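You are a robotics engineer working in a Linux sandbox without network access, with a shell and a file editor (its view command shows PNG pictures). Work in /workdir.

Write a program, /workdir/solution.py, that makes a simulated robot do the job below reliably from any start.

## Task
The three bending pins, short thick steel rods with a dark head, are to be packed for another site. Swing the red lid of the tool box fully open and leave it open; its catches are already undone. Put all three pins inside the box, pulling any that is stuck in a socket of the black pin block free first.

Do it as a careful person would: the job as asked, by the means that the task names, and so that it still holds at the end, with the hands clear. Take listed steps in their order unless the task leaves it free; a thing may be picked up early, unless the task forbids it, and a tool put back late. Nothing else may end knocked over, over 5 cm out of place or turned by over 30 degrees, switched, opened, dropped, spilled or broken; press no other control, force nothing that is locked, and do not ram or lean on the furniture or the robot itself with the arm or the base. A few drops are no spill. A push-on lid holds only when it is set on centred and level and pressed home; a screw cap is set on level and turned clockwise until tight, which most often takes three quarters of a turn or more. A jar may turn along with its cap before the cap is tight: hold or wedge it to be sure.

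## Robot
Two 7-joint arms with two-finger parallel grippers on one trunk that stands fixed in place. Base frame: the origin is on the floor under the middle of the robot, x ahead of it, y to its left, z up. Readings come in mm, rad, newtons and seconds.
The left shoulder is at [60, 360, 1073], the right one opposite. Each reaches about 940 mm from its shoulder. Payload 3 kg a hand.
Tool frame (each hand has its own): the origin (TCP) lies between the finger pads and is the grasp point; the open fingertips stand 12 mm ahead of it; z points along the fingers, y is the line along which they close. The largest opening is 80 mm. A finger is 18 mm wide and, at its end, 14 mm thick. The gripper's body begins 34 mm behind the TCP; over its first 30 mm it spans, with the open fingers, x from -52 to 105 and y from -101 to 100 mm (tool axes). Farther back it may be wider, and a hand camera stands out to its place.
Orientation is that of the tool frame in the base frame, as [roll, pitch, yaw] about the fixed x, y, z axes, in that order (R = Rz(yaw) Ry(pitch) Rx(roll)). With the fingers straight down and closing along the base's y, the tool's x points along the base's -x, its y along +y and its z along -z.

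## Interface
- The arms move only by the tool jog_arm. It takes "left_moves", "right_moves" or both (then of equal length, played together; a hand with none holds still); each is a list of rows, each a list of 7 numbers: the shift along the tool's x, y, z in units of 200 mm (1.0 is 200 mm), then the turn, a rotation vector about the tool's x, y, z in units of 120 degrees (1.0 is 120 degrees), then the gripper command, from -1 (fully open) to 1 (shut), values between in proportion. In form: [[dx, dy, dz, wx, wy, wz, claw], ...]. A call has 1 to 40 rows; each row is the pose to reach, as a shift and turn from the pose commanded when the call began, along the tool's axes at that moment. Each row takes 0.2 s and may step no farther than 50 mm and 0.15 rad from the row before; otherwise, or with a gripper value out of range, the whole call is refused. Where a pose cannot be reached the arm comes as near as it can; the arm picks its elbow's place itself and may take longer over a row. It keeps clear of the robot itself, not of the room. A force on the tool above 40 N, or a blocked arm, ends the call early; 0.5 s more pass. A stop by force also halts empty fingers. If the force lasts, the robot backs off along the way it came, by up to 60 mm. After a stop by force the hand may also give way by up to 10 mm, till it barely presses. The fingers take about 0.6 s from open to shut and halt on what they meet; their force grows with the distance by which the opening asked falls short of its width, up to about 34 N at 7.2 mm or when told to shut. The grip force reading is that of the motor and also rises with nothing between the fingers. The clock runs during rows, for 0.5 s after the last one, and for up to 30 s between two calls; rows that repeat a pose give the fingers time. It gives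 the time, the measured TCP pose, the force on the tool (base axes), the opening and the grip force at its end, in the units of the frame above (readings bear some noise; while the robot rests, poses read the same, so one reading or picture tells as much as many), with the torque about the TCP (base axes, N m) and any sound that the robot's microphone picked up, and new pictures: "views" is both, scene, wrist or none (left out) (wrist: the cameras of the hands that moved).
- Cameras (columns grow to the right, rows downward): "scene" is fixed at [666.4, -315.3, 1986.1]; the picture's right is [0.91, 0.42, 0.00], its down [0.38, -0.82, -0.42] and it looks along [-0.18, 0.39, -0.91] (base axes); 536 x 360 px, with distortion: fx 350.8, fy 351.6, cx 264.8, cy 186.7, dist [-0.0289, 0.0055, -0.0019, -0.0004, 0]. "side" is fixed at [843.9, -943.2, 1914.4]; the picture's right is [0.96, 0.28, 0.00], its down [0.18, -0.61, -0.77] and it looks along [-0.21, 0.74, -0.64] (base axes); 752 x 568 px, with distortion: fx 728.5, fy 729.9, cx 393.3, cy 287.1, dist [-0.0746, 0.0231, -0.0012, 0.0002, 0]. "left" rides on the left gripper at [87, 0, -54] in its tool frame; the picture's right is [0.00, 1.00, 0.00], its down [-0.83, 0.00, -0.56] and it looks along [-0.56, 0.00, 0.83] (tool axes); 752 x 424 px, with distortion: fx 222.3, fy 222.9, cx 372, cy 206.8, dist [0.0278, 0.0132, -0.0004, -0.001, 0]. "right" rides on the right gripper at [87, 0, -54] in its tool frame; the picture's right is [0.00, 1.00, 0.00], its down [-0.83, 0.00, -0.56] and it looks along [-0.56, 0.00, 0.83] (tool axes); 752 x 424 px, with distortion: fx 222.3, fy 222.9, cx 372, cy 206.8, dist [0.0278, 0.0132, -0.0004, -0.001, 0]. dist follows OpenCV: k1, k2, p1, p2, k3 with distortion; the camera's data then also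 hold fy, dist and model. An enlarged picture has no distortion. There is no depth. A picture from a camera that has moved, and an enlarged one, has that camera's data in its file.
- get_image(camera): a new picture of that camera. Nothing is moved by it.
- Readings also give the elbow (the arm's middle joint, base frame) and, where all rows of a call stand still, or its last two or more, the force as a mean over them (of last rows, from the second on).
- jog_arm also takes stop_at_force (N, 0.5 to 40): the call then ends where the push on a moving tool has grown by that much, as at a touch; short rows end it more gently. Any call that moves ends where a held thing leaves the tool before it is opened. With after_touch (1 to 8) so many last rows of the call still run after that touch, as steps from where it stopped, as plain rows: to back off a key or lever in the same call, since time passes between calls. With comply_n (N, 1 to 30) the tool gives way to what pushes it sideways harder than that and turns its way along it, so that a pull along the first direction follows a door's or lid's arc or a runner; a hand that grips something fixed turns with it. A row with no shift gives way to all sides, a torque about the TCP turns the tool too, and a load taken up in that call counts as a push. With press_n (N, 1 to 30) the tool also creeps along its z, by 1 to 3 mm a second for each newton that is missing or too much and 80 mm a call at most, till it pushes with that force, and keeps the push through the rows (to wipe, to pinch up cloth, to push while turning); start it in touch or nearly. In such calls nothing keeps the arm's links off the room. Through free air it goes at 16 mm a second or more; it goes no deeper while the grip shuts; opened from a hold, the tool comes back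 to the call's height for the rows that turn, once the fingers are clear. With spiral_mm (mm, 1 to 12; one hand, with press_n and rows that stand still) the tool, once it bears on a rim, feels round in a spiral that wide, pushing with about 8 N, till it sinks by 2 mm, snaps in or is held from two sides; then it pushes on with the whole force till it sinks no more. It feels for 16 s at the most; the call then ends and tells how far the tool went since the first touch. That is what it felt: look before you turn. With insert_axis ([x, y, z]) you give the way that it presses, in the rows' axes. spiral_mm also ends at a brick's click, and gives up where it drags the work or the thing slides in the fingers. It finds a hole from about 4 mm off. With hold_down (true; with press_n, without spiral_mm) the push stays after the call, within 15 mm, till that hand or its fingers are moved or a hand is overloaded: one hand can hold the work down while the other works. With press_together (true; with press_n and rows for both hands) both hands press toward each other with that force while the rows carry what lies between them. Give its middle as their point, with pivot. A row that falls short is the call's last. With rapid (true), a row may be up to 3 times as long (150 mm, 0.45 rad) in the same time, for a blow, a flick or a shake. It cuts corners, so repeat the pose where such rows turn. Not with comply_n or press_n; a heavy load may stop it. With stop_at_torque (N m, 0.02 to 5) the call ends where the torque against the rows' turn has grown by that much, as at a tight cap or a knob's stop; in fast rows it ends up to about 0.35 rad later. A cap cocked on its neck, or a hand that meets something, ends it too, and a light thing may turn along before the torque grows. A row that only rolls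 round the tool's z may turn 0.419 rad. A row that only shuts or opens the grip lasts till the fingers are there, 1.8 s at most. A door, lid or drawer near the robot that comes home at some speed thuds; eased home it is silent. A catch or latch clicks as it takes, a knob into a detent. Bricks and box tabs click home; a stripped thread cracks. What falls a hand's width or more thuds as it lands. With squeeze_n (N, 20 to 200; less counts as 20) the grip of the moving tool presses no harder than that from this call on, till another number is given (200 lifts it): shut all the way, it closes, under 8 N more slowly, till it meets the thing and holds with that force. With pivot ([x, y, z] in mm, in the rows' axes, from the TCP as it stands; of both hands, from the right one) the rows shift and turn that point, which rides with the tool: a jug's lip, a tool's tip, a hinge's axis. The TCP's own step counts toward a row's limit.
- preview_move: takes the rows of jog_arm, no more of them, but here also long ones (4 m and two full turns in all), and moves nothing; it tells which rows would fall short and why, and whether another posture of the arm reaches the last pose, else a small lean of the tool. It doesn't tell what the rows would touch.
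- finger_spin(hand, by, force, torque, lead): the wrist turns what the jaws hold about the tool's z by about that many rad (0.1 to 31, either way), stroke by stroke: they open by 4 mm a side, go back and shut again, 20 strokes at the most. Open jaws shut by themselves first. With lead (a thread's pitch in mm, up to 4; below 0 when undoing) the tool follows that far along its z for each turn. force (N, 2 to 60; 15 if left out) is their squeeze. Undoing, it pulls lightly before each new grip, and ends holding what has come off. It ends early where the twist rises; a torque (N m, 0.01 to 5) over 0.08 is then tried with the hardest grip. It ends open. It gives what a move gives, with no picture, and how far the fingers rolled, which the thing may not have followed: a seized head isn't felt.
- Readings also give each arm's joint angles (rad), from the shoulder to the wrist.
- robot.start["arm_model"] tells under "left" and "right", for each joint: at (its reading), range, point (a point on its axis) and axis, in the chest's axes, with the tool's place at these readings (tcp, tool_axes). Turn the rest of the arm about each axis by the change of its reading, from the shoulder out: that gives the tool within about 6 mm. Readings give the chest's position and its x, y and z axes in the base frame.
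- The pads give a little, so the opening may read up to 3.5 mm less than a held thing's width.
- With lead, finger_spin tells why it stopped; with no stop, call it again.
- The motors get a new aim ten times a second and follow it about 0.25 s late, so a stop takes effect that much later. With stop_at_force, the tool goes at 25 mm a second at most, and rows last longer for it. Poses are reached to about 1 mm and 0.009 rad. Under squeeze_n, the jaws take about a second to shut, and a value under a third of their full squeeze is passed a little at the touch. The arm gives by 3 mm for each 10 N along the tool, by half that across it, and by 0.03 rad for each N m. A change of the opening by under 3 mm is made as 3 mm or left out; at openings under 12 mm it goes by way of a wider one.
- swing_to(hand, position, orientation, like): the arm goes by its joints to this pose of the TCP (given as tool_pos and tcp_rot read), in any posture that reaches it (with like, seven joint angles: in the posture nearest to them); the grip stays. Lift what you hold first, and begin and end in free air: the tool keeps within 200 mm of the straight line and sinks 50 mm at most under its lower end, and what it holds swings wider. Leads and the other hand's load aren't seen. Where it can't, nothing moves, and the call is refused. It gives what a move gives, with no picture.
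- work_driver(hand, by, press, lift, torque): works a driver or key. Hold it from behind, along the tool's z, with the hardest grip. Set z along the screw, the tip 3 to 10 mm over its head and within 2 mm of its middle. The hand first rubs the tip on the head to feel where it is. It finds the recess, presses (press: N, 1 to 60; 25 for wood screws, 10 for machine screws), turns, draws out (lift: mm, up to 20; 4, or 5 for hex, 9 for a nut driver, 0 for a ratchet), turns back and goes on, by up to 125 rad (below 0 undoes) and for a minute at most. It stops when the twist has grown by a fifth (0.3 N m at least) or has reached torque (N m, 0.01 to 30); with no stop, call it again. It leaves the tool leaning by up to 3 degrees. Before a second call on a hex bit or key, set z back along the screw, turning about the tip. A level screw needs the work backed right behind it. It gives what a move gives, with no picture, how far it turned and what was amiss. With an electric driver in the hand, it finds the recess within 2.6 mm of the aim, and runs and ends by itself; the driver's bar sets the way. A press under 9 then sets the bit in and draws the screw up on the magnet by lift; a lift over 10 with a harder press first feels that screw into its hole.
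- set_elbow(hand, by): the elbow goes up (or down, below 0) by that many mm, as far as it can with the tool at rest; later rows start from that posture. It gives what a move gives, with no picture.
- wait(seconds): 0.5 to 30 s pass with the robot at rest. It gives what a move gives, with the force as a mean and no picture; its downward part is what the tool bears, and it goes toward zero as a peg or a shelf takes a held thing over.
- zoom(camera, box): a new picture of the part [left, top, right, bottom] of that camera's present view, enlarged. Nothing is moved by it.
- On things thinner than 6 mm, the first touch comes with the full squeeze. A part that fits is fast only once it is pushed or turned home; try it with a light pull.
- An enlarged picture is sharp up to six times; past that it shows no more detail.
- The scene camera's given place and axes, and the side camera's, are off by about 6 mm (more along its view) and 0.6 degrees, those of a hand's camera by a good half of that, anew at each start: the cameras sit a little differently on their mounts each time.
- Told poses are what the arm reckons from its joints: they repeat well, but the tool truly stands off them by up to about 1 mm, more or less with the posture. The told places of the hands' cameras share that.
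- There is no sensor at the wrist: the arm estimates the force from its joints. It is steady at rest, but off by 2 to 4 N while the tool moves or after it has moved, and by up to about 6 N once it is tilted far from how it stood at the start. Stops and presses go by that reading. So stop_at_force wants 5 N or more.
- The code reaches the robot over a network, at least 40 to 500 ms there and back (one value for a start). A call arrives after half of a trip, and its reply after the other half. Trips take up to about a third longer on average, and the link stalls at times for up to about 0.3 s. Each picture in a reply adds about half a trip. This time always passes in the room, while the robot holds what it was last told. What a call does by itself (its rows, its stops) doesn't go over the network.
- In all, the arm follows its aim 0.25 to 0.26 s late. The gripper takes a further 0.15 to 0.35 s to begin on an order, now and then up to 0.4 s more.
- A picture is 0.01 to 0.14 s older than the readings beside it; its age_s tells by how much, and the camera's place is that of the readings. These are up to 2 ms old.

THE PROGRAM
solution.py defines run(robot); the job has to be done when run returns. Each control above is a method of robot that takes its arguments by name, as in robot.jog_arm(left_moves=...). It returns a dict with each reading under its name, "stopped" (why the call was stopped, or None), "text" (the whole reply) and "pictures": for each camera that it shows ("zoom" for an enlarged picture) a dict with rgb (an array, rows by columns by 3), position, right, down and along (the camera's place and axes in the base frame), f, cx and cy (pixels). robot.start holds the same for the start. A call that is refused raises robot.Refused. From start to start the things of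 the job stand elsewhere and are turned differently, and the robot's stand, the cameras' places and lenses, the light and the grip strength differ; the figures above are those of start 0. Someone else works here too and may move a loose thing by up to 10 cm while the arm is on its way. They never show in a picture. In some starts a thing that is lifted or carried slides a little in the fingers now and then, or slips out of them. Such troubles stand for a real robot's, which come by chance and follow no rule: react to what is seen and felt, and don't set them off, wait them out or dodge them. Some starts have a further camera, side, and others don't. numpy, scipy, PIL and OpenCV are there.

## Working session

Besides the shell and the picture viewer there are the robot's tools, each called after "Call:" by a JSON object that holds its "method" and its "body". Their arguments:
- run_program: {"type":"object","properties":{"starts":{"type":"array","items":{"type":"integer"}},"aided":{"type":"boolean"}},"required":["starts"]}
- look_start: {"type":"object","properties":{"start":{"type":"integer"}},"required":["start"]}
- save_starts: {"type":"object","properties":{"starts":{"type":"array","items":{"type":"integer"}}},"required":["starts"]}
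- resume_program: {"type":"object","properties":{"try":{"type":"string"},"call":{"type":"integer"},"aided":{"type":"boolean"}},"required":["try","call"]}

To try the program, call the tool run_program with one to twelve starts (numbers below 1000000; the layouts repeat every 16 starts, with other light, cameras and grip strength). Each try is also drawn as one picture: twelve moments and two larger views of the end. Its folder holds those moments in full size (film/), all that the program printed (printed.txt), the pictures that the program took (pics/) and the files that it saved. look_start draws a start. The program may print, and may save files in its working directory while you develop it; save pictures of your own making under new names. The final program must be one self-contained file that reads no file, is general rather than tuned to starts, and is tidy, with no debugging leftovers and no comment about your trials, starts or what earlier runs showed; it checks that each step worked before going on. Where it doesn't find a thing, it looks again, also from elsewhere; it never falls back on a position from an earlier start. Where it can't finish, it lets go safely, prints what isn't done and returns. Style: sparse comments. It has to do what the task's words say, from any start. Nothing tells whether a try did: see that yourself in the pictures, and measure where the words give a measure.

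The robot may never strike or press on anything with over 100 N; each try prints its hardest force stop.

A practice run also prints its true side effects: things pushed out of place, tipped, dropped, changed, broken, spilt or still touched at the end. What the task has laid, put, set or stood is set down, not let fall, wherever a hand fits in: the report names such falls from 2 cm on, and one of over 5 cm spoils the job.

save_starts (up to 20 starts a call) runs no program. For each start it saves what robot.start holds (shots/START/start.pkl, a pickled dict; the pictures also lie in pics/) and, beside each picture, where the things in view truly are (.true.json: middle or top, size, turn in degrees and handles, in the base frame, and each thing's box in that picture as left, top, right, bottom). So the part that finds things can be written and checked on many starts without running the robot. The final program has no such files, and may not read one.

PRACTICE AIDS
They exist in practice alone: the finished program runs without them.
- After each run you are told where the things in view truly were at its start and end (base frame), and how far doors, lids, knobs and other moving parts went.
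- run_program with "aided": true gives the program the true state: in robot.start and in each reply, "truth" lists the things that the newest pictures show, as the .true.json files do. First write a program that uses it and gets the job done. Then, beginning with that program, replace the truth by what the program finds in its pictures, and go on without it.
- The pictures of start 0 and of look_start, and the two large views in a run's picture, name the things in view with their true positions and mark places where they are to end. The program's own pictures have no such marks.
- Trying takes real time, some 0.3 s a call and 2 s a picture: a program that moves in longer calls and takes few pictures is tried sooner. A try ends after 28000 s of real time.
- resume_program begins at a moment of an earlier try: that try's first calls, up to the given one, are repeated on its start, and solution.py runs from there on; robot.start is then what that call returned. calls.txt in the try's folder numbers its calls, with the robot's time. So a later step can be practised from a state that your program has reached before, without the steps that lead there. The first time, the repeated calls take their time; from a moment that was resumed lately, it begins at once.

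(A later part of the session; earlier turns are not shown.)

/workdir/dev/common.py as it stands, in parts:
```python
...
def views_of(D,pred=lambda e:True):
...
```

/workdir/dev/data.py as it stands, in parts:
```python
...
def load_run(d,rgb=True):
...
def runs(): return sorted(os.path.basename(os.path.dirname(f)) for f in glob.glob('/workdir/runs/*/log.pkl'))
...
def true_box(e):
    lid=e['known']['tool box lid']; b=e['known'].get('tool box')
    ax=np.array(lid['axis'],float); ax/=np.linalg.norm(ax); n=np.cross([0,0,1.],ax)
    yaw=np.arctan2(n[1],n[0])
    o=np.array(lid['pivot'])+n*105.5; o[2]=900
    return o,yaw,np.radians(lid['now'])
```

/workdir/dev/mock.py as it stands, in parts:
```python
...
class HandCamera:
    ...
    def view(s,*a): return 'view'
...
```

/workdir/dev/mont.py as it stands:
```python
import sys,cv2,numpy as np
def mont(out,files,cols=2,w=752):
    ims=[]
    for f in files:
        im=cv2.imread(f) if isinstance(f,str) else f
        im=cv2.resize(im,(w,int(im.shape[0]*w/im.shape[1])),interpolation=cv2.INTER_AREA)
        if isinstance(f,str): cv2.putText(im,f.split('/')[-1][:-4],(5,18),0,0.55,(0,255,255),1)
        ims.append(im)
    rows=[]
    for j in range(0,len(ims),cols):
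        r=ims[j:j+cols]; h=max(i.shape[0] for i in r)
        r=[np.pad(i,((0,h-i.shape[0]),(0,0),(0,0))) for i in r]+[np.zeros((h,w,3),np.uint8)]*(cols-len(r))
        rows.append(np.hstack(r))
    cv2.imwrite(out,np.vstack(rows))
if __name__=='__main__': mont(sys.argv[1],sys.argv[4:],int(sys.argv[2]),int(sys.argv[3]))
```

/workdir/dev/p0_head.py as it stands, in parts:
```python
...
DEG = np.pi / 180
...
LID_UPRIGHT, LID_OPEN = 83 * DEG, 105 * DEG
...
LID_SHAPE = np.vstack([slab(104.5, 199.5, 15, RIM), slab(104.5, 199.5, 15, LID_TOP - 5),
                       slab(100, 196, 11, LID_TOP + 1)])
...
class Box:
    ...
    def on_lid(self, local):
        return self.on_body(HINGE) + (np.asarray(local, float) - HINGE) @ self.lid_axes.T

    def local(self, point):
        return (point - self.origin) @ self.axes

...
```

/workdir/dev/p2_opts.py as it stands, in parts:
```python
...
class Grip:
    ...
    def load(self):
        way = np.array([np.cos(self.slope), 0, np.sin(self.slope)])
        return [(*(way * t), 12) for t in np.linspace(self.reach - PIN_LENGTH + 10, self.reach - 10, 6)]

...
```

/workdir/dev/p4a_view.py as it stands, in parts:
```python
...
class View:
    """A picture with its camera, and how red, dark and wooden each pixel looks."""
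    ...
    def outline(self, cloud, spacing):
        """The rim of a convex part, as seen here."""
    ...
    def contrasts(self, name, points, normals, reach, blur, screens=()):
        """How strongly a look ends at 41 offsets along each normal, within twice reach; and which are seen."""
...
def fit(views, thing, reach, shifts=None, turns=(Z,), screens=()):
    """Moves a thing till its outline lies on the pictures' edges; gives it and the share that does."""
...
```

```bash
cd /workdir/dev && python3 showlog.py 011_start231 0 60; python3 events.py '011_*'
```

```text
0 0.0 star r  cpu0.0 p[ 306 -138 1478] F[0 0 0] op80.1 n0
1 5.0 swin r attempt/next_step/take_stock/find_box/look_at_box/look/park/travel cpu3.2 p[ 344 -319 1437] F[-1  1  2] op80.1 dq0.02
2 6.9 swin r attempt/next_step/take_stock/find_box/look_at_box/look/park/travel cpu0.0 p[ 280 -470 1380] F[0 1 3] op80.1 dq0.01
3 9.3 swin l attempt/next_step/take_stock/find_box/look_at_box/look/travel cpu0.3 p[ 521  195 1340] F[0 0 0] op80.1 dq0.04
4 11.4 swin l attempt/next_step/take_stock/find_box/look_at_box/look/travel cpu0.0 p[ 592  178 1279] F[-2  2  1] op80.1 dq0.20
5  get_ l attempt/next_step/take_stock/find_box/look_at_box/look cpu0.0 [[748, -230, 965], [748, -130, 965], [570, -317, 910]]
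6 14.2 swin l attempt/next_step/find_pins/look_over_bench/look/park/travel cpu0.4 p[ 466  376 1360] F[ 0  3 -1] op80.1 dq0.00
7 16.1 swin l attempt/next_step/find_pins/look_over_bench/look/park/travel cpu0.0 p[ 280  470 1380] F[1 1 2] op80.1 dq0.01
8 18.9 swin r attempt/next_step/find_pins/look_over_bench/look/travel cpu0.2 p[ 539 -330 1241] F[0 0 2] op80.1 dq0.04
9  get_ r attempt/next_step/find_pins/look_over_bench/look cpu0.0 [[748, -230, 965], [748, -130, 965], [570, -317, 910]]
10 22.5 swin r attempt/next_step/find_pins/look_over_bench/look/travel cpu0.4 p[ 519  -61 1242] F[-1 -1  2] op80.1 dq0.07
11  get_ r attempt/next_step/find_pins/look_over_bench/look cpu0.0 [[748, -230, 965], [748, -130, 965], [570, -317, 910]]
12 31.9 swin r attempt/next_step/open_lid/park/travel cpu6.0 p[ 464 -338 1336] F[-2  0  1] op80.1 dq0.00
13 33.9 swin r attempt/next_step/open_lid/park/travel cpu0.0 p[ 280 -469 1380] F[1 0 3] op80.1 dq0.01
14 37.4 swin l attempt/next_step/open_lid/travel cpu0.9 p[ 504  349 1293] F[0 3 0] op80.1 dq0.02
15 39.9 swin l attempt/next_step/open_lid/travel cpu0.0 p[ 574   55 1111] F[0 2 1] op80.1 dq0.06
16  get_ l attempt/next_step/open_lid/reach_for_tab cpu0.0 [[748, -230, 965], [748, -130, 965], [570, -317, 910]]
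17 42.7 jog_ l attempt/next_step/open_lid/reach_for_tab cpu0.1 p[ 576   69 1086] F[0 0 0] op80.1 n3
18  get_ l attempt/next_step/open_lid/reach_for_tab cpu0.0 [[748, -230, 965], [748, -130, 965], [570, -317, 910]]
19 46.8 jog_ l attempt/next_step/open_lid/reach_for_tab cpu0.1 p[ 579   99 1034] F[ 0  0 -1] op80.1 n7
20 49.1 jog_ l attempt/next_step/open_lid/set_fingers cpu0.0 p[ 579   99 1034] F[ 2 -3  0] op69.9 n5
21 53.3 jog_ l attempt/next_step/open_lid/swing_lid cpu0.0 p[ 580  116 1113] F[ 1  0 -4] op70.0 n7
22 57.5 jog_ l attempt/next_step/open_lid/swing_lid cpu0.0 p[ 585  161 1182] F[ 0  1 -6] op70.0 n7
23 61.9 jog_ l attempt/next_step/open_lid/swing_lid cpu0.0 p[ 592  226 1230] F[-2  2  0] op69.9 n7
24 66.1 jog_ l attempt/next_step/open_lid/swing_lid cpu0.0 p[ 600  305 1251] F[-4  0 -3] op69.9 n7
25 70.3 jog_ l attempt/next_step/open_lid/swing_lid cpu0.0 p[ 610  385 1250] F[ 6 -2 10] op70.0 n7
26 73.2 jog_ l attempt/next_step/open_lid/set_fingers cpu0.0 p[ 610  385 1250] F[ 0  0 -2] op80.1 n5
27 74.6 jog_ l attempt/next_step/open_lid cpu0.0 p[ 609  385 1283] F[ 0  2 -1] op80.1 n2
28 77.7 swin l attempt/next_step/take_stock/find_box/look_at_box/look/travel cpu0.5 p[ 610  318 1289] F[-1  4  0] op80.1 dq0.04
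29 80.4 swin l attempt/next_step/take_stock/find_box/look_at_box/look/travel cpu0.0 p[ 603  253 1295] F[-1  0  0] op80.1 dq0.08
30 83.1 swin l attempt/next_step/take_stock/find_box/look_at_box/look/travel cpu0.0 p[ 588  188 1301] F[ 2  4 -1] op80.1 dq0.11
31  get_ l attempt/next_step/take_stock/find_box/look_at_box/look cpu0.0 [[748, -230, 965], [748, -130, 965], [570, -317, 910]]
32 91.8 swin l attempt/next_step/pick/travel cpu6.0 p[ 691   44 1195] F[0 2 0] op80.1 dq0.03
33 94.5 swin l attempt/next_step/pick/travel cpu0.0 p[ 715 -123 1068] F[ 0  4 -1] op80.1 dq0.01
34 97.1 jog_ l attempt/next_step/pick/set_fingers cpu0.0 p[ 716 -122 1068] F[ 1  2 -1] op42.0 n5
35  get_ l attempt/next_step/pick/aim_at_pin cpu0.0 [[748, -230, 965], [748, -130, 965], [570, -317, 910]]
36 101.1 jog_ l attempt/next_step/pick cpu0.1 p[ 732 -126 1031] F[1 4 0] op42.0 n5
37  get_ l attempt/next_step/pick/aim_at_pin cpu0.0 [[748, -230, 965], [748, -130, 965], [570, -317, 910]]
38 104.5 jog_ l attempt/next_step/pick cpu0.1 p[ 748 -130  995] F[-1  4 -1] op42.0 n6
39 106.8 jog_ l attempt/next_step/pick/set_fingers cpu0.0 p[ 748 -130  995] F[-2  3 -2] op18.9 n5
40 110.0 jog_ l attempt/next_step/pick/pull_free cpu0.0 p[ 749 -130 1050] F[ 0  3 -5] op18.9 n11
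41 113.5 swin l attempt/next_step/lay/travel cpu1.7 p[ 710   -8 1104] F[ 1  0 -4] op18.9 dq0.02
42 115.5 swin l attempt/next_step/lay/travel cpu0.0 p[ 624  112 1135] F[ 2 -1 -3] op18.9 dq0.01
43 117.5 swin l attempt/next_step/lay/travel cpu0.0 p[ 508  222 1134] F[ 1 -1 -3] op18.9 dq0.01
44  get_ l attempt/next_step/lay cpu0.0 [[748, -230, 965], [511, 243, 1113], [570, -317, 910]]
45 128.0 jog_ l attempt/next_step/lay cpu0.1 p[507 208 920] F[-1  1  1] op18.4 n30
46 130.3 jog_ l attempt/next_step/lay/set_fingers cpu0.0 p[507 208 919] F[-2  1  1] op30.4 n5
47 134.2 jog_ l attempt/next_step/lay cpu0.0 p[ 506  208 1134] F[ 1  2 -3] op30.4 n15
48  get_ l attempt/next_step/lay cpu0.0 [[748, -230, 965], [510, 240, 915], [570, -317, 910]]
49 140.8 swin l attempt/next_step/pick/park/travel cpu4.2 p[ 422  352 1305] F[ 1  1 -1] op30.4 dq0.02
50 142.4 swin l attempt/next_step/pick/park/travel cpu0.0 p[ 333  420 1389] F[ 0  0 -1] op30.4 dq0.02
51 143.8 swin l attempt/next_step/pick/park/travel cpu0.0 p[ 280  470 1380] F[2 1 0] op30.4 dq0.04
52 147.5 swin r attempt/next_step/pick/travel cpu0.9 p[ 559 -445 1262] F[ 1 -1  0] op80.1 dq0.00
53 149.6 swin r attempt/next_step/pick/travel cpu0.0 p[ 714 -231 1068] F[ 1 -1  0] op80.1 dq0.01
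54 152.9 jog_ r attempt/next_step/pick/set_fingers cpu0.0 p[ 714 -230 1068] F[ 1 -1  0] op42.0 n5
55  get_ r attempt/next_step/pick/aim_at_pin cpu0.0 [[748, -230, 965], [509, 241, 915], [570, -317, 910]]
56 156.1 jog_ r attempt/next_step/pick cpu0.1 p[ 732 -230 1031] F[-1 -2  2] op42.0 n5
57  get_ r attempt/next_step/pick/aim_at_pin cpu0.0 [[748, -230, 965], [509, 241, 915], [570, -317, 910]]
58 159.5 jog_ r attempt/next_step/pick cpu0.1 p[ 749 -230  995] F[-1 -1  2] op42.0 n6
59 161.8 jog_ r attempt/next_step/pick/set_fingers cpu0.0 p[ 748 -230  995] F[-1 -1  2] op18.4 n5
60 164.9 jog_ r attempt/next_step/pick/pull_free cpu0.0 p[ 748 -230 1050] F[ 0 -1 -3] op18.4 n11
011_start224 cpu 42 max 6
   5 l take_stock [(620, -217, 910), (798, -130, 965), (798, -30, 965)]
   49 r lay [(554, 116, 1112), (620, -217, 910), (798, -30, 965)]
   53 r lay [(557, 110, 915), (620, -217, 910), (798, -30, 965)]
   70 r pick/pull_free LOST [ 700. -247.  914.] -> [ 700. -247.  961.] [-1.  0.  1.] stopped in row 10 (right hand): the held thing left the tool; the comm
   79 l take_stock [(557, 110, 915), (703, -234, 911), (798, -30, 965)]
   103 r lay [(557, 110, 915), (605, 131, 1112), (703, -234, 911)]
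   107 r lay [(557, 110, 915), (612, 133, 915), (703, -234, 911)]
   126 l lay [(557, 110, 915), (612, 133, 915), (674, 99, 1091)]
   130 l lay [(557, 110, 915), (612, 133, 915), (676, 97, 915)]
011_start225 cpu 34 max 7
   3 l take_stock [(520, -267, 910), (698, -180, 965), (698, -80, 965)]
   44 r lay [(453, 36, 1099), (698, -180, 965), (698, -80, 965)]
   48 r lay [(453, 36, 914), (698, -180, 965), (698, -80, 965)]
   62 r lay [(453, 36, 914), (482, 83, 1111), (698, -80, 965)]
   66 r lay [(453, 36, 914), (475, 85, 915), (698, -80, 965)]
   82 r lay [(453, 36, 915), (476, 86, 915), (483, 150, 1112)]
   86 r lay [(453, 36, 915), (476, 86, 915), (479, 149, 914)]
011_start226 cpu 33 max 6
   4 l take_stock [(520, -267, 910), (698, -180, 965), (698, -80, 965)]
   45 r lay [(467, 129, 1099), (698, -180, 965), (698, -80, 965)]
   49 r lay [(467, 128, 914), (698, -180, 965), (698, -80, 965)]
   64 r lay [(467, 128, 914), (511, 164, 1112), (698, -80, 965)]
   68 r lay [(467, 128, 914), (507, 165, 914), (698, -80, 965)]
   89 r lay [(467, 128, 914), (507, 165, 914), (528, 209, 1112)]
   93 r lay [(467, 128, 914), (507, 165, 914), (523, 210, 914)]
011_start227 cpu 48 max 10
   4 l take_stock [(570, -267, 910), (748, -180, 965), (748, -80, 965)]
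   48 l lay [(489, 207, 1098), (748, -180, 965), (748, -80, 965)]
   52 l lay [(491, 205, 915), (748, -180, 965), (748, -80, 965)]
   70 r lay [(491, 205, 915), (579, -209, 911), (748, -80, 965)]
   91 l lay [(491, 205, 915), (538, 211, 1096), (748, -80, 965)]
   95 l lay [(491, 205, 915), (539, 212, 915), (748, -80, 965)]
   114 r lay [(491, 205, 915), (539, 212, 915), (580, -207, 911)]
   135 l lay [(491, 205, 915), (539, 212, 915), (600, 195, 1101)]
   139 l lay [(491, 205, 915), (539, 212, 915), (600, 195, 914)]
011_start229 cpu 45 max 10
   4 l take_stock [(570, -317, 910), (748, -230, 965), (748, -130, 965)]
   46 r lay [(468, 216, 1112), (570, -317, 910), (748, -130, 965)]
   50 r lay [(471, 212, 915), (570, -317, 910), (748, -130, 965)]
   64 r lay [(471, 212, 915), (531, 230, 1112), (570, -317, 910)]
   68 r lay [(471, 212, 915), (537, 229, 914), (570, -317, 910)]
   85 r lay [(471, 212, 915), (537, 229, 914), (608, -61, 910)]
   97 r lay [(471, 212, 915), (537, 229, 914), (601, 225, 1104)]
   101 r lay [(471, 212, 915), (537, 229, 914), (604, 226, 915)]
011_start230 cpu 75 max 9
   4 l take_stock [(570, -317, 910), (748, -230, 965), (748, -130, 965)]
   48 l lay [(490, 226, 1089), (748, -230, 965), (748, -130, 965)]
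   49 l lay  [ 495.  232. 1110.] -> [498. 236. 927.] [ 2. -1. -2.] stopped in row 28 (left hand): the force on the tool changed by as muc
   52 l lay [(489, 229, 915), (748, -230, 965), (748, -130, 965)]
   70 r lay [(489, 229, 915), (580, -179, 911), (748, -130, 965)]
   90 l lay [(489, 229, 915), (569, 196, 1095), (748, -130, 965)]
   94 l lay [(489, 229, 915), (569, 196, 915), (748, -130, 965)]
   114 r lay [(489, 229, 915), (569, 196, 915), (579, -145, 911)]
   130 l lay/travel LOST [ 585. -142.  966.] -> [ 591. -161. 1101.] [ 2. -0. -2.] stopped (left hand): the held thing left the tool; the commanded pose 
   130 l lay/travel ['heard: thud']
   136 l take_stock [(489, 229, 915), (569, 196, 915), (688, -275, 911)]
   159 r lay [(489, 229, 915), (569, 196, 915), (580, -149, 911)]
   174 l lay/travel LOST [ 579. -157.  964.] -> [ 533. -204. 1098.] [ 0. -1.  1.] stopped (left hand): the held thing left the tool; the commanded pose 
   174 l lay/travel ['heard: thud']
   179 l take_stock [(489, 229, 915), (538, -181, 911), (569, 196, 915)]
   209 l lay [(489, 229, 915), (569, 196, 915), (623, 179, 1098)]
   213 l lay [(489, 229, 915), (569, 196, 915), (623, 179, 915)]
011_start231 cpu 43 max 14
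   5 l take_stock [(570, -317, 910), (748, -230, 965), (748, -130, 965)]
   44 l lay [(511, 243, 1113), (570, -317, 910), (748, -230, 965)]
   48 l lay [(510, 240, 915), (570, -317, 910), (748, -230, 965)]
   65 r lay [(509, 241, 915), (570, -317, 910), (578, 233, 1113)]
   69 r lay [(509, 241, 915), (570, -317, 910), (570, 233, 915)]
   87 l lay [(509, 241, 915), (570, 233, 915), (638, 244, 1090)]
   91 l lay [(509, 241, 915), (570, 233, 915), (638, 248, 915)]
011_start232 cpu 49 max 9
   4 l take_stock [(570, -267, 910), (748, -180, 965), (748, -80, 965)]
   45 r lay [(532, 191, 1114), (570, -267, 910), (748, -80, 965)]
   49 r lay [(538, 196, 915), (570, -267, 910), (748, -80, 965)]
   84 r lay [(538, 196, 915), (571, 227, 1103), (748, -80, 965)]
   88 r lay [(538, 196, 914), (571, 228, 915), (748, -80, 965)]
   105 r lay [(538, 196, 914), (571, 228, 915), (580, -154, 911)]
   125 l lay [(538, 196, 914), (571, 228, 915), (632, 197, 1099)]
   129 l lay [(538, 196, 914), (571, 228, 915), (632, 197, 914)]
011_start234 cpu 48 max 8
   4 l take_stock [(570, -267, 910), (748, -180, 965), (748, -80, 965)]
   45 r lay [(523, 203, 1112), (570, -267, 910), (748, -80, 965)]
   49 r lay [(520, 205, 915), (570, -267, 910), (748, -80, 965)]
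   65 l pick/pull_free LOST [ 570. -269.  915.] -> [ 570. -269.  948.] [ 2. -2.  0.] stopped in row 7 (left hand): the held thing left the tool; the comman
   72 l take_stock [(520, 205, 915), (572, -267, 911), (748, -80, 965)]
   99 r lay [(520, 205, 915), (591, 222, 1104), (748, -80, 965)]
   103 r lay [(520, 205, 915), (594, 223, 915), (748, -80, 965)]
   112 l pick/travel dq 0.59
   129 l lay [(520, 205, 915), (594, 223, 915), (643, 270, 1108)]
   133 l lay [(520, 205, 915), (594, 223, 915), (644, 267, 915)]
011_start237 cpu 44 max 8
   4 l take_stock [(620, -267, 910), (798, -180, 965), (798, -80, 965)]
   46 r lay [(546, 158, 1099), (798, -180, 965), (798, -80, 965)]
   50 r lay [(547, 159, 914), (798, -180, 965), (798, -80, 965)]
   67 r lay [(547, 159, 914), (551, -235, 911), (798, -80, 965)]
   82 r lay [(547, 159, 914), (595, 159, 1099), (798, -80, 965)]
   86 r lay [(547, 159, 914), (595, 160, 914), (798, -80, 965)]
   105 r lay [(547, 159, 914), (550, -238, 911), (595, 160, 914)]
   119 r lay [(547, 159, 914), (595, 160, 914), (644, 164, 1103)]
   123 r lay [(547, 159, 914), (595, 160, 914), (645, 164, 915)]
011_start243 cpu 64 max 13
   5 l take_stock [(570, -267, 910), (748, -180, 965), (748, -80, 965)]
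   48 l lay [(500, 214, 1095), (748, -180, 965), (748, -80, 965)]
   52 l lay [(503, 214, 915), (748, -180, 965), (748, -80, 965)]
   70 r lay [(503, 214, 915), (579, -179, 911), (748, -80, 965)]
   85 l pick/pull_free LOST [ 573. -183.  916.] -> [ 574. -183.  939.] [-2.  1. -2.] stopped in row 5 (left hand): the held thing left the tool; the comman
   92 l take_stock [(503, 214, 915), (580, -180, 910), (748, -80, 965)]
   123 l lay [(503, 214, 915), (550, 211, 1095), (748, -80, 965)]
   127 l lay [(503, 214, 915), (550, 213, 915), (748, -80, 965)]
   146 r lay [(503, 214, 915), (550, 213, 915), (582, -207, 911)]
   166 l lay [(503, 214, 915), (550, 213, 915), (612, 201, 1096)]
   170 l lay [(503, 214, 915), (550, 213, 915), (612, 202, 914)]
011_start246 cpu 55 max 12
   5 l take_stock [(570, -317, 910), (748, -230, 965), (748, -130, 965)]
   49 l lay [(487, 223, 1090), (748, -230, 965), (748, -130, 965)]
   53 l lay [(489, 225, 915), (748, -230, 965), (748, -130, 965)]
   72 r lay [(489, 225, 915), (579, -210, 911), (748, -130, 965)]
   93 l lay [(489, 225, 915), (560, 196, 1099), (748, -130, 965)]
   97 l lay [(489, 225, 915), (559, 197, 915), (748, -130, 965)]
   116 r lay [(489, 225, 915), (559, 197, 915), (577, -215, 910)]
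   136 l lay [(489, 225, 915), (559, 197, 915), (607, 185, 1098)]
   140 l lay [(489, 225, 915), (559, 197, 915), (606, 185, 915)]
```

View /workdir/runs/011_start231/film.png

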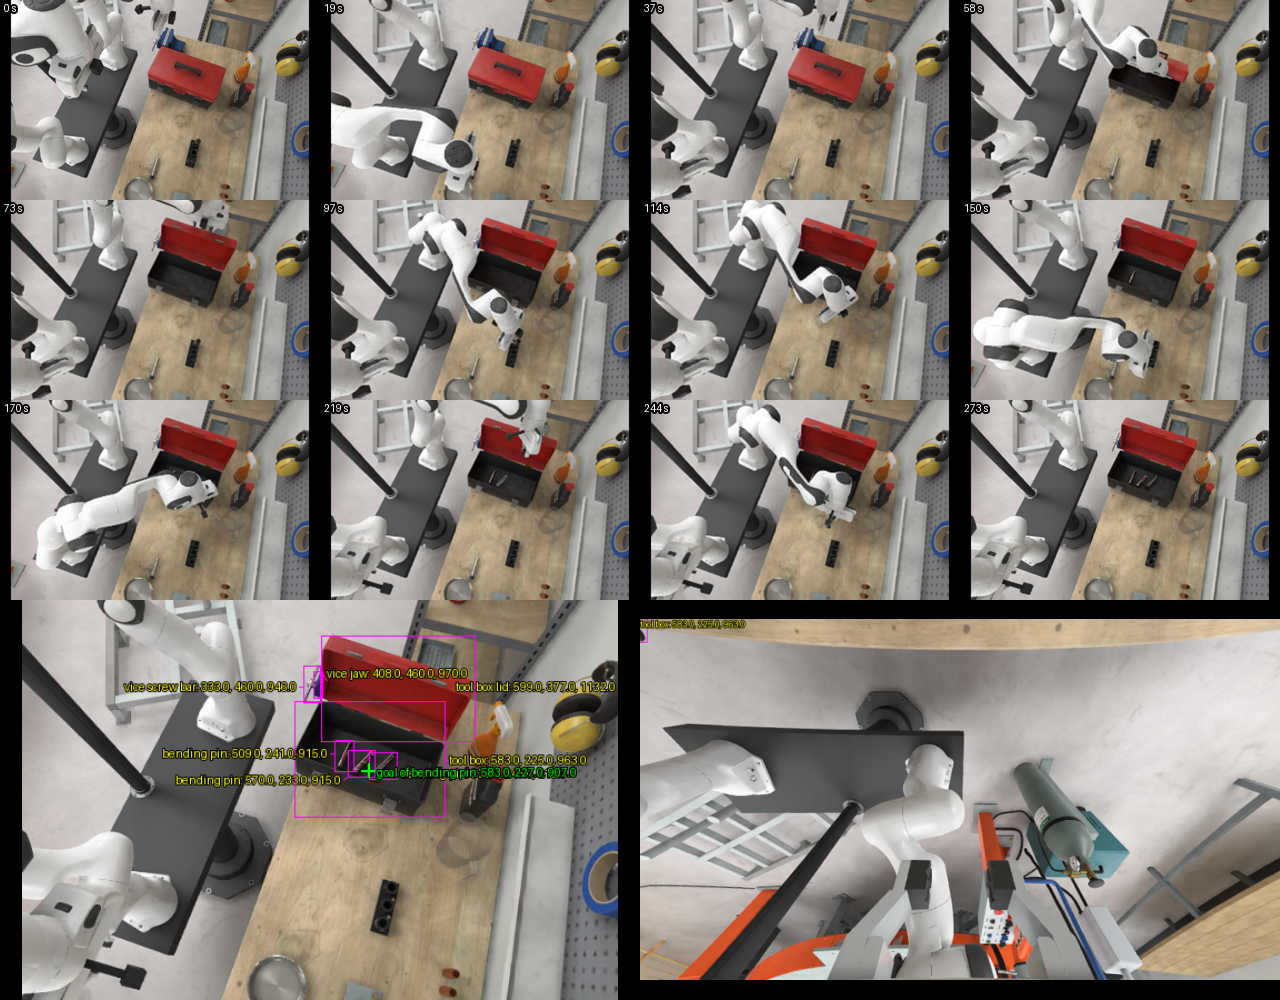

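```bash
cd /workdir/dev && cat common.py data.py t_lid.py; ls ../runs/011_start231/pics | head -30
```

```text
import sys,time; sys.path.insert(0,'/workdir/dev')
from data import *
from mont import mont
import os
exec(''.join(open(f'/workdir/dev/{f}.py').read() for f in ['p0_head','p4a_view','p4b_find'] if os.path.exists(f'/workdir/dev/{f}.py')))
def views_of(D,pred=lambda e:True):
    cams={}; out=[]
    for e in D:
        if e['cam'] in('left','right'):
            c=cams.setdefault(e['cam'],None) or HandCamera(e['pic']); cams[e['cam']]=c
            if pred(e) or len(c.mounts)<3:
                e['view']=c.view(e['pic'],e['pose'],e['opening']); e['camera']=c
                if pred(e): out.append(e)
    return out
def tbox(e):
    o,yaw,lid=true_box(e); return Box(o,yaw,LID_OPEN if lid>1.5 else 0.)
def tpins(e):
    return [(np.array(o['centre'],float),o['tilt'],o['yaw']) for o in e.get('pins',e['truth']) if o['name']=='bending pin']
def draw(e,things,scale=2,crop=None):
    im=cv2.resize(e['pic']['rgb'][:,:,::-1],None,fx=scale,fy=scale,interpolation=cv2.INTER_CUBIC); v=e['view']
    for t in things:
        for nm,(a,b) in t.edges(v):
            uv,seen=v.project(a)
            for u in ((uv+.5)*scale-.5)[seen]: cv2.circle(im,tuple(np.round(u).astype(int)),1,(0,255,0),-1)
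    if crop is not None:
        u=((v.project(crop[0][None])[0][0]+.5)*scale).astype(int); w,h=crop[1:]
        im=np.pad(im,((h,h),(w,w),(0,0))); u=np.clip(u,0,[752*scale-1,424*scale-1]); im=im[u[1]+h//2:u[1]+h//2+h,u[0]+w//2:u[0]+w//2+w].copy()
    cv2.putText(im,f"{e['run'][-6:]} {e['i']}{e['cam'][0]}",(5,18),0,.55,(0,255,255),1)
    return im

import textwrap; exec(textwrap.dedent(open('/workdir/dev/onlevel.txt').read())); View.on_level=on_level
Box.holds=lambda s,p: bool(s.covers(p)) and p[2]<s.origin[2]+RIM
def wrap(a): return (a/DEG+180)%360-180
import pickle,glob,json,os,cv2,numpy as np
from scipy.spatial.transform import Rotation
np.set_printoptions(precision=2,suppress=True,linewidth=170)
def _pose(r,h): return np.array(r[h+'_tool_pos'],float),Rotation.from_euler('xyz',r[h+'_tcp_rot']).as_matrix()
def load_run(d,rgb=True):
    d=d if d.startswith('/') else '/workdir/runs/'+d
    L=pickle.load(open(d+'/log.pkl','rb'))['log']; files=sorted(f for f in glob.glob(d+'/pics/*.png')); out=[]; last=L[0][3]
    files=[f for f in files if not os.path.basename(f).startswith('000_')]
    known={}
    for i,(name,st,kw,rep,cpu) in enumerate(L):
        if 'left_tool_pos' in rep: last=rep
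        for o in rep.get('truth',[]):
            if o['name'].startswith('tool box'): known[o['name']]=o
        for cam,p in rep.get('pictures',{}).items():
            f=f'{d}/pics/000_{cam}.png' if i==0 else files.pop(0)
            assert f.endswith(cam+'.png'),(f,cam)
            p=dict(p); h=kw.get('camera',cam)
            if rgb: p['rgb']=cv2.imread(f)[:,:,::-1].copy()
            e=dict(i=i,file=f,cam=cam,hand=h,tag=st,pic=p,truth=rep.get('truth',[]),known=dict(known),run=os.path.basename(d))
            if h in('left','right'): e.update(opening=last[h+'_opening'],pose=_pose(last,h))
            out.append(e)
    return out
def load_shot(n):
    s=pickle.load(open(f'/workdir/shots/{n}/start.pkl','rb')); out=[]
    T={c:json.load(open(f'/workdir/shots/{n}/pics/000_{c}.true.json'))['things'] for c in s['pictures']}
    known={o['name']:o for t in T.values() for o in t if o['name'].startswith('tool box')}
    allp=list({tuple(o['centre']):o for t in T.values() for o in t if o['name']=='bending pin'}.values())
    for cam,p in s['pictures'].items():
        e=dict(i=0,file=f'/workdir/shots/{n}/pics/000_{cam}.png',cam=cam,hand=cam,tag='',pic=p,truth=T[cam],known=known,pins=allp,run=f'shot{n}')
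        if cam in('left','right'): e.update(opening=s[cam+'_opening'],pose=_pose(s,cam))
        out.append(e)
    return out
def runs(): return sorted(os.path.basename(os.path.dirname(f)) for f in glob.glob('/workdir/runs/*/log.pkl'))
def shots(): return sorted(int(x) for x in os.listdir('/workdir/shots'))
def true_box(e):
    lid=e['known']['tool box lid']; b=e['known'].get('tool box')
    ax=np.array(lid['axis'],float); ax/=np.linalg.norm(ax); n=np.cross([0,0,1.],ax)
    yaw=np.arctan2(n[1],n[0])
    o=np.array(lid['pivot'])+n*105.5; o[2]=900
    return o,yaw,np.radians(lid['now'])
exec(open('/workdir/dev/common.py').read())
E=[]
for r in [x for x in runs() if x>='006']:
    E+=views_of(load_run(r),lambda e:e['tag'].endswith('open_lid/view') or 'look_at_box' in e['tag'] or 'look_over' in e['tag'])
for n in shots()[:12]: E+=views_of(load_shot(n))
print(len(E))
# signed offset of strongest edge, by side of the lid and height
from collections import defaultdict
S=defaultdict(list)
for e in E:
    b=tbox(e); v=e['view']
    pts,nrm=v.outline(b.on_lid(LID_SHAPE),10)
    c,seen=v.contrasts('red',pts,nrm,4,.8)
    off=(c.argmax(1)-20)*.4; ok=seen&(c.max(1)>.3)
    loc=(pts-b.on_body(HINGE))@b.lid_axes+HINGE; n=nrm@b.lid_axes
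    for l,m,o,d in zip(loc[ok],n[ok],off[ok],np.linalg.norm(pts-v.place,axis=1)[ok]):
        side='front' if l[0]>98 and abs(l[1])<180 else 'back' if l[0]<-98 and abs(l[1])<180 else 'end' if abs(l[1])>194 and abs(l[0])<85 else None
        if side: S[('open' if b.lid else 'shut',side,int(round(l[2])),'near' if d<260 else 'far','n|' if abs(m[2])>.7 else 'n-')].append(o)
for k in sorted(S):
    if len(S[k])>15: print(k,len(S[k]),np.percentile(S[k],[25,50,75]).round(1))
000_left.json
000_left.png
000_right.json
000_right.png
000_scene.json
000_scene.png
000_side.json
000_side.png
006_left.json
006_left.png
011_right.json
011_right.png
014_right.json
014_right.png
021_left.json
021_left.png
024_left.json
024_left.png
042_left.json
042_left.png
048_left.json
048_left.png
050_left.json
050_left.png
059_left.json
059_left.png
064_left.json
064_left.png
073_right.json
073_right.png
```

```bash
cd /workdir/dev && cat > t_lid2.py <<'EOF'
exec(open('/workdir/dev/common.py').read())
E=[]
for r in [x for x in runs() if x>='009']:
    D=load_run(r)
    first=[]
    def pred(e):
        ok='look_at_box' in e['tag'] and e['known']['tool box lid']['now']>50 and len(first)<2
        if ok and e['i'] not in first: first.append(e['i'])
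        return e['i'] in first
    E+=views_of(D,pred)
pickle.dump([{k:v for k,v in e.items() if k not in('view','camera')}|{'mount':(e['view'].place,e['view'].axes),'wood':e['camera'].wood} for e in E],open('lidviews.pkl','wb'))
for e in E:
    o,yaw,lid=true_box(e); v=e['view']
    out=[]
    for a in (85,90,95,100,105):
        b,s=fit([v],Box(o,yaw,a*DEG),12); out.append(f"{s:.2f}/{np.linalg.norm(b.origin-o):.0f}")
    print(e['run'],e['i'],f'{lid/DEG:.0f}',Box(o,yaw).local(v.place).round(),*out)
EOF
timeout 580 python3 t_lid2.py
```

```text
009_start208 31 105 [104. -59. 455.] 0.56/2 0.63/2 0.64/2 0.77/1 0.80/2
009_start208 70 105 [106. -59. 454.] 0.56/4 0.62/4 0.62/4 0.74/2 0.80/4
009_start209 45 105 [123.   2. 457.] 0.59/1 0.62/1 0.75/1 0.81/1 0.83/1
009_start209 109 105 [125.   1. 458.] 0.59/0 0.63/0 0.76/1 0.80/1 0.84/2
009_start210 30 105 [117.  -2. 450.] 0.58/2 0.62/2 0.76/2 0.81/2 0.84/2
009_start210 110 105 [119.  -3. 450.] 0.58/2 0.63/2 0.75/2 0.81/2 0.83/2
009_start211 32 105 [124.  -6. 457.] 0.61/2 0.63/1 0.76/1 0.79/1 0.82/1
009_start211 52 105 [128.  -9. 457.] 0.59/2 0.62/2 0.75/2 0.77/2 0.84/2
009_start212 33 105 [125.  -2. 462.] 0.57/4 0.61/5 0.74/4 0.78/5 0.81/2
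009_start212 97 105 [119.   2. 463.] 0.55/11 0.59/11 0.73/10 0.77/11 0.76/6
009_start213 30 105 [106. -61. 458.] 0.59/2 0.66/2 0.74/2 0.74/2 0.81/4
009_start213 88 105 [110. -61. 457.] 0.58/2 0.64/2 0.72/2 0.72/2 0.79/4
009_start214 32 105 [120.   1. 456.] 0.59/4 0.62/4 0.76/4 0.80/4 0.82/1
009_start214 205 105 [120.   2. 456.] 0.59/4 0.63/4 0.76/4 0.80/5 0.83/1
009_start215 30 91 [124.  11. 452.] 0.66/2 0.83/2 0.71/2 0.70/2 0.69/2
009_start215 49 91 [120.  10. 453.] 0.66/2 0.83/0 0.71/2 0.70/2 0.68/1
010_start211 32 105 [124.  -5. 457.] 0.60/2 0.62/2 0.74/1 0.79/3 0.79/3
010_start215 30 91 [123.   9. 452.] 0.66/1 0.84/1 0.74/2 0.72/2 0.71/2
010_start215 42 105 [123.   4. 453.] 0.60/2 0.64/2 0.75/2 0.81/2 0.84/1
010_start216 29 105 [118.  -1. 451.] 0.59/3 0.62/3 0.72/3 0.76/3 0.84/3
010_start216 119 105 [120.   3. 450.] 0.59/2 0.63/2 0.71/2 0.76/3 0.83/2
010_start217 29 105 [121.   2. 456.] 0.58/1 0.61/1 0.75/1 0.80/1 0.83/1
010_start217 92 105 [122.   2. 456.] 0.57/1 0.60/0 0.74/2 0.79/1 0.85/2
010_start218 30 105 [118.  -3. 460.] 0.57/2 0.62/2 0.67/2 0.82/2 0.81/1
010_start218 97 105 [119.  -2. 461.] 0.58/2 0.63/2 0.75/2 0.81/2 0.82/2
010_start219 30 105 [122.  -2. 458.] 0.55/2 0.61/2 0.74/2 0.78/2 0.80/1
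010_start219 49 105 [121.  -1. 458.] 0.56/2 0.61/2 0.74/2 0.79/3 0.81/1
010_start220 31 105 [118.  -1. 451.] 0.57/3 0.61/3 0.71/3 0.77/3 0.83/3
010_start220 91 105 [122.  -2. 452.] 0.57/3 0.61/3 0.73/4 0.79/3 0.82/3
010_start221 30 105 [125.   1. 460.] 0.60/0 0.64/1 0.73/1 0.76/1 0.83/1
010_start221 121 105 [125.   6. 460.] 0.59/2 0.63/2 0.71/2 0.76/2 0.83/0
010_start222 32 105 [117.  -0. 453.] 0.59/2 0.62/2 0.72/2 0.79/2 0.79/2
010_start222 95 105 [120.  -3. 454.] 0.58/3 0.63/2 0.74/2 0.79/4 0.83/2
010_start223 28 105 [118.  -1. 453.] 0.58/2 0.62/2 0.74/2 0.81/1 0.83/2
010_start223 95 105 [120.  -1. 453.] 0.58/1 0.62/1 0.75/2 0.81/1 0.83/2
011_start224 32 105 [109. -62. 455.] 0.59/3 0.64/3 0.68/3 0.76/1 0.81/3
011_start224 79 105 [113. -62. 455.] 0.61/2 0.67/2 0.72/3 0.76/2 0.81/3
011_start225 28 105 [118.   1. 452.] 0.59/0 0.62/0 0.74/0 0.80/0 0.84/1
011_start225 92 105 [118.   3. 452.] 0.59/1 0.63/1 0.75/1 0.83/3 0.84/2
011_start226 30 105 [121.  -4. 454.] 0.59/2 0.63/2 0.75/2 0.78/2 0.84/1
011_start226 99 105 [122.  -4. 454.] 0.58/2 0.62/2 0.74/2 0.80/2 0.83/1
011_start227 31 105 [119.   0. 451.] 0.59/2 0.62/2 0.73/2 0.78/3 0.82/3
011_start227 144 105 [120.   3. 451.] 0.60/2 0.62/2 0.73/2 0.79/3 0.81/2
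011_start229 31 105 [105. -59. 452.] 0.60/3 0.67/3 0.75/4 0.75/4 0.80/4
011_start229 108 105 [109. -57. 451.] 0.59/3 0.65/3 0.73/3 0.73/3 0.81/2
011_start230 31 105 [118.   2. 451.] 0.59/1 0.62/0 0.72/1 0.76/1 0.83/5
011_start230 136 105 [124.   5. 451.] 0.60/2 0.64/1 0.73/1 0.76/1 0.83/4
011_start231 31 91 [129.   3. 452.] 0.69/5 0.84/4 0.80/1 0.76/1 0.75/1
011_start231 94 91 [125.  -2. 453.] 0.65/4 0.84/4 0.82/2 0.73/2 0.74/2
011_start232 28 105 [124.  -0. 458.] 0.58/1 0.62/1 0.74/2 0.76/2 0.83/1
011_start232 132 105 [124.  -1. 457.] 0.59/0 0.62/1 0.74/1 0.79/1 0.83/0
011_start234 29 105 [124.   2. 461.] 0.58/2 0.63/2 0.74/2 0.80/2 0.81/1
011_start234 72 105 [124.   2. 462.] 0.57/2 0.62/2 0.74/2 0.78/2 0.82/2
011_start237 28 105 [121.   1. 453.] 0.59/3 0.63/3 0.73/3 0.77/3 0.83/2
011_start237 131 105 [120.   1. 454.] 0.59/4 0.63/4 0.72/4 0.75/5 0.83/4
011_start243 32 105 [123.  -3. 458.] 0.60/3 0.62/4 0.71/4 0.74/5 0.81/3
011_start243 92 105 [125.  -3. 458.] 0.60/4 0.63/4 0.72/4 0.75/4 0.82/2
011_start246 32 105 [120.  -4. 455.] 0.58/2 0.62/1 0.70/3 0.75/2 0.80/5
011_start246 145 105 [123.  -2. 455.] 0.57/3 0.61/1 0.69/3 0.75/2 0.78/5
```

View /workdir/runs/011_start231/pics/042_left.png

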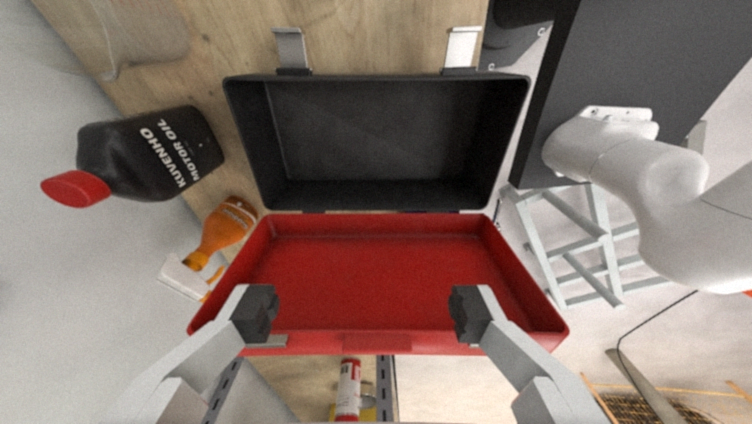

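```bash
cd /workdir/dev && cat > t_lid3.py <<'EOF'
exec(open('/workdir/dev/common.py').read())
E=pickle.load(open('lidviews.pkl','rb'))
def support(view,box):
    points,normals=view.outline(box.on_lid(LID_SHAPE),10)
    c,seen=view.contrasts('red',points,normals,2,1.2)
    return c[seen].max(1).mean()
A=np.arange(80,116,2.5)
for e in E:
    v=View(e['pic'],e['wood']); v.place,v.axes=e['mount']; v.opening=e['opening']
    o,yaw,lid=true_box(e)
    b,s=fit([v],Box(o+[6,-5,0],yaw,LID_OPEN),30)
    S=np.array([support(v,replace(b,lid=a*DEG)) for a in A])
    print(e['run'][-3:],e['i'],f'{lid/DEG:.0f} {np.linalg.norm(b.origin-o):.0f}',A[S.argmax()],(S*100).astype(int))
EOF
timeout 580 python3 t_lid3.py
```

```text
208 31 105 2 102.5 [31 34 42 46 50 51 51 51 57 63 63 63 56 49 46]
208 70 105 4 102.5 [31 36 42 47 49 49 49 50 55 63 63 62 56 50 47]
209 45 105 1 102.5 [28 30 34 40 42 45 47 53 60 64 63 63 61 57 55]
209 109 105 2 105.0 [28 30 34 40 42 46 49 54 58 63 64 63 62 59 56]
210 30 105 1 105.0 [28 29 34 40 42 45 49 55 62 66 66 66 66 60 58]
210 110 105 2 105.0 [28 30 37 41 43 46 50 56 64 66 66 66 65 59 57]
211 32 105 5 110.0 [19 21 26 31 32 32 35 36 40 42 46 51 53 50 50]
211 52 105 4 110.0 [20 23 29 34 34 35 38 39 43 46 51 55 55 53 52]
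212 33 105 2 102.5 [21 26 29 31 34 36 40 45 51 55 54 54 54 51 47]
212 97 105 7 105.0 [22 25 30 31 34 37 40 44 50 54 55 55 54 52 48]
213 30 105 4 105.0 [28 31 38 41 45 46 44 45 51 57 59 59 54 46 45]
213 88 105 5 107.5 [28 33 39 43 47 46 44 46 51 57 60 60 53 47 46]
214 32 105 1 107.5 [26 28 32 35 36 39 43 48 55 59 59 59 57 55 50]
214 205 105 1 107.5 [27 29 34 37 39 42 47 52 58 60 60 60 60 55 52]
215 30 91 1 92.5 [34 38 53 63 75 75 65 62 58 57 56 56 55 55 55]
215 49 91 1 90.0 [34 40 53 63 76 75 66 59 55 54 55 55 55 54 54]
211 32 105 4 110.0 [19 21 27 31 32 33 35 36 41 44 50 52 54 52 52]
215 30 91 2 92.5 [33 35 49 59 75 76 70 64 61 59 58 57 57 57 57]
215 42 105 1 102.5 [30 33 37 40 42 44 49 53 60 64 63 63 62 58 56]
216 29 105 3 110.0 [29 32 38 40 40 43 44 47 54 61 62 63 64 60 58]
216 119 105 2 107.5 [29 35 39 40 41 43 46 50 55 59 63 64 62 62 60]
217 29 105 0 102.5 [28 30 35 40 42 45 49 55 62 67 65 64 64 60 57]
217 92 105 2 102.5 [26 28 31 39 40 42 47 51 57 66 66 63 63 60 58]
218 30 105 1 110.0 [29 31 36 40 43 45 47 51 59 62 61 62 62 59 56]
218 97 105 2 102.5 [30 34 37 42 44 46 48 52 59 63 61 62 62 59 57]
219 30 105 1 102.5 [27 30 32 39 42 45 47 52 59 62 62 60 59 53 50]
219 49 105 1 102.5 [27 30 32 38 41 44 47 52 59 62 61 60 59 53 50]
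220 31 105 3 105.0 [27 28 36 39 40 41 44 49 55 63 66 64 64 61 58]
220 91 105 3 105.0 [27 28 36 39 40 42 45 50 57 62 65 64 64 61 58]
221 30 105 1 105.0 [28 31 37 39 40 43 46 50 52 55 57 57 54 55 55]
221 121 105 0 107.5 [27 33 37 39 41 44 47 49 54 56 56 57 56 53 53]
222 32 105 2 107.5 [30 33 40 41 42 45 48 53 60 62 62 62 62 57 53]
222 95 105 3 107.5 [30 34 40 41 42 46 49 54 60 60 61 61 61 57 53]
223 28 105 2 102.5 [27 28 35 40 42 45 47 52 60 66 65 64 64 60 56]
223 95 105 2 102.5 [28 28 36 40 43 46 50 54 61 66 65 65 64 60 56]
224 32 105 3 102.5 [31 37 44 47 50 50 49 52 57 64 63 63 58 50 48]
224 79 105 3 107.5 [31 40 46 49 49 47 47 51 57 63 63 64 57 48 48]
225 28 105 1 102.5 [28 29 38 41 42 44 48 54 61 65 64 63 62 57 55]
225 92 105 2 102.5 [28 29 35 40 42 45 48 52 60 64 64 62 62 57 54]
226 30 105 1 105.0 [28 29 35 40 42 44 49 54 61 65 66 66 65 62 59]
226 99 105 1 102.5 [29 30 35 42 43 47 51 56 64 67 67 67 67 64 62]
227 31 105 3 110.0 [29 34 40 41 42 43 45 49 56 61 62 62 64 61 58]
227 144 105 2 110.0 [30 37 42 42 43 45 47 51 59 61 61 63 66 61 59]
229 31 105 4 105.0 [29 34 39 43 47 47 47 48 54 61 61 61 57 51 47]
229 108 105 2 107.5 [31 37 41 46 49 48 47 49 55 62 63 63 56 51 48]
230 31 105 5 107.5 [19 22 28 30 31 33 35 39 44 48 51 55 53 51 50]
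230 136 105 6 110.0 [15 18 23 25 25 27 30 34 39 42 45 48 48 45 43]
231 31 91 1 92.5 [31 33 45 56 71 71 70 66 61 58 56 55 54 54 54]
231 94 91 2 90.0 [30 32 42 56 72 71 69 63 59 57 55 54 53 53 53]
232 28 105 1 107.5 [28 31 36 40 41 44 48 53 57 61 62 62 62 61 59]
232 132 105 0 107.5 [28 32 38 40 40 43 47 53 58 60 61 62 61 59 57]
234 29 105 1 102.5 [29 33 36 41 42 45 47 50 58 61 61 61 61 59 57]
234 72 105 1 102.5 [28 32 36 41 42 45 46 50 58 62 60 60 59 58 56]
237 28 105 2 110.0 [30 37 40 41 43 45 47 51 58 61 62 63 63 59 57]
237 131 105 5 110.0 [29 34 39 40 42 44 46 48 54 58 63 63 63 61 61]
243 32 105 3 110.0 [30 36 40 41 42 42 44 47 53 59 59 60 60 57 56]
243 92 105 8 110.0 [17 20 25 29 30 30 31 32 35 37 39 45 49 49 48]
246 32 105 7 107.5 [11 12 16 20 21 23 24 28 31 34 38 42 41 39 38]
246 145 105 6 107.5 [13 16 20 22 24 26 28 31 36 40 43 46 45 43 42]
```

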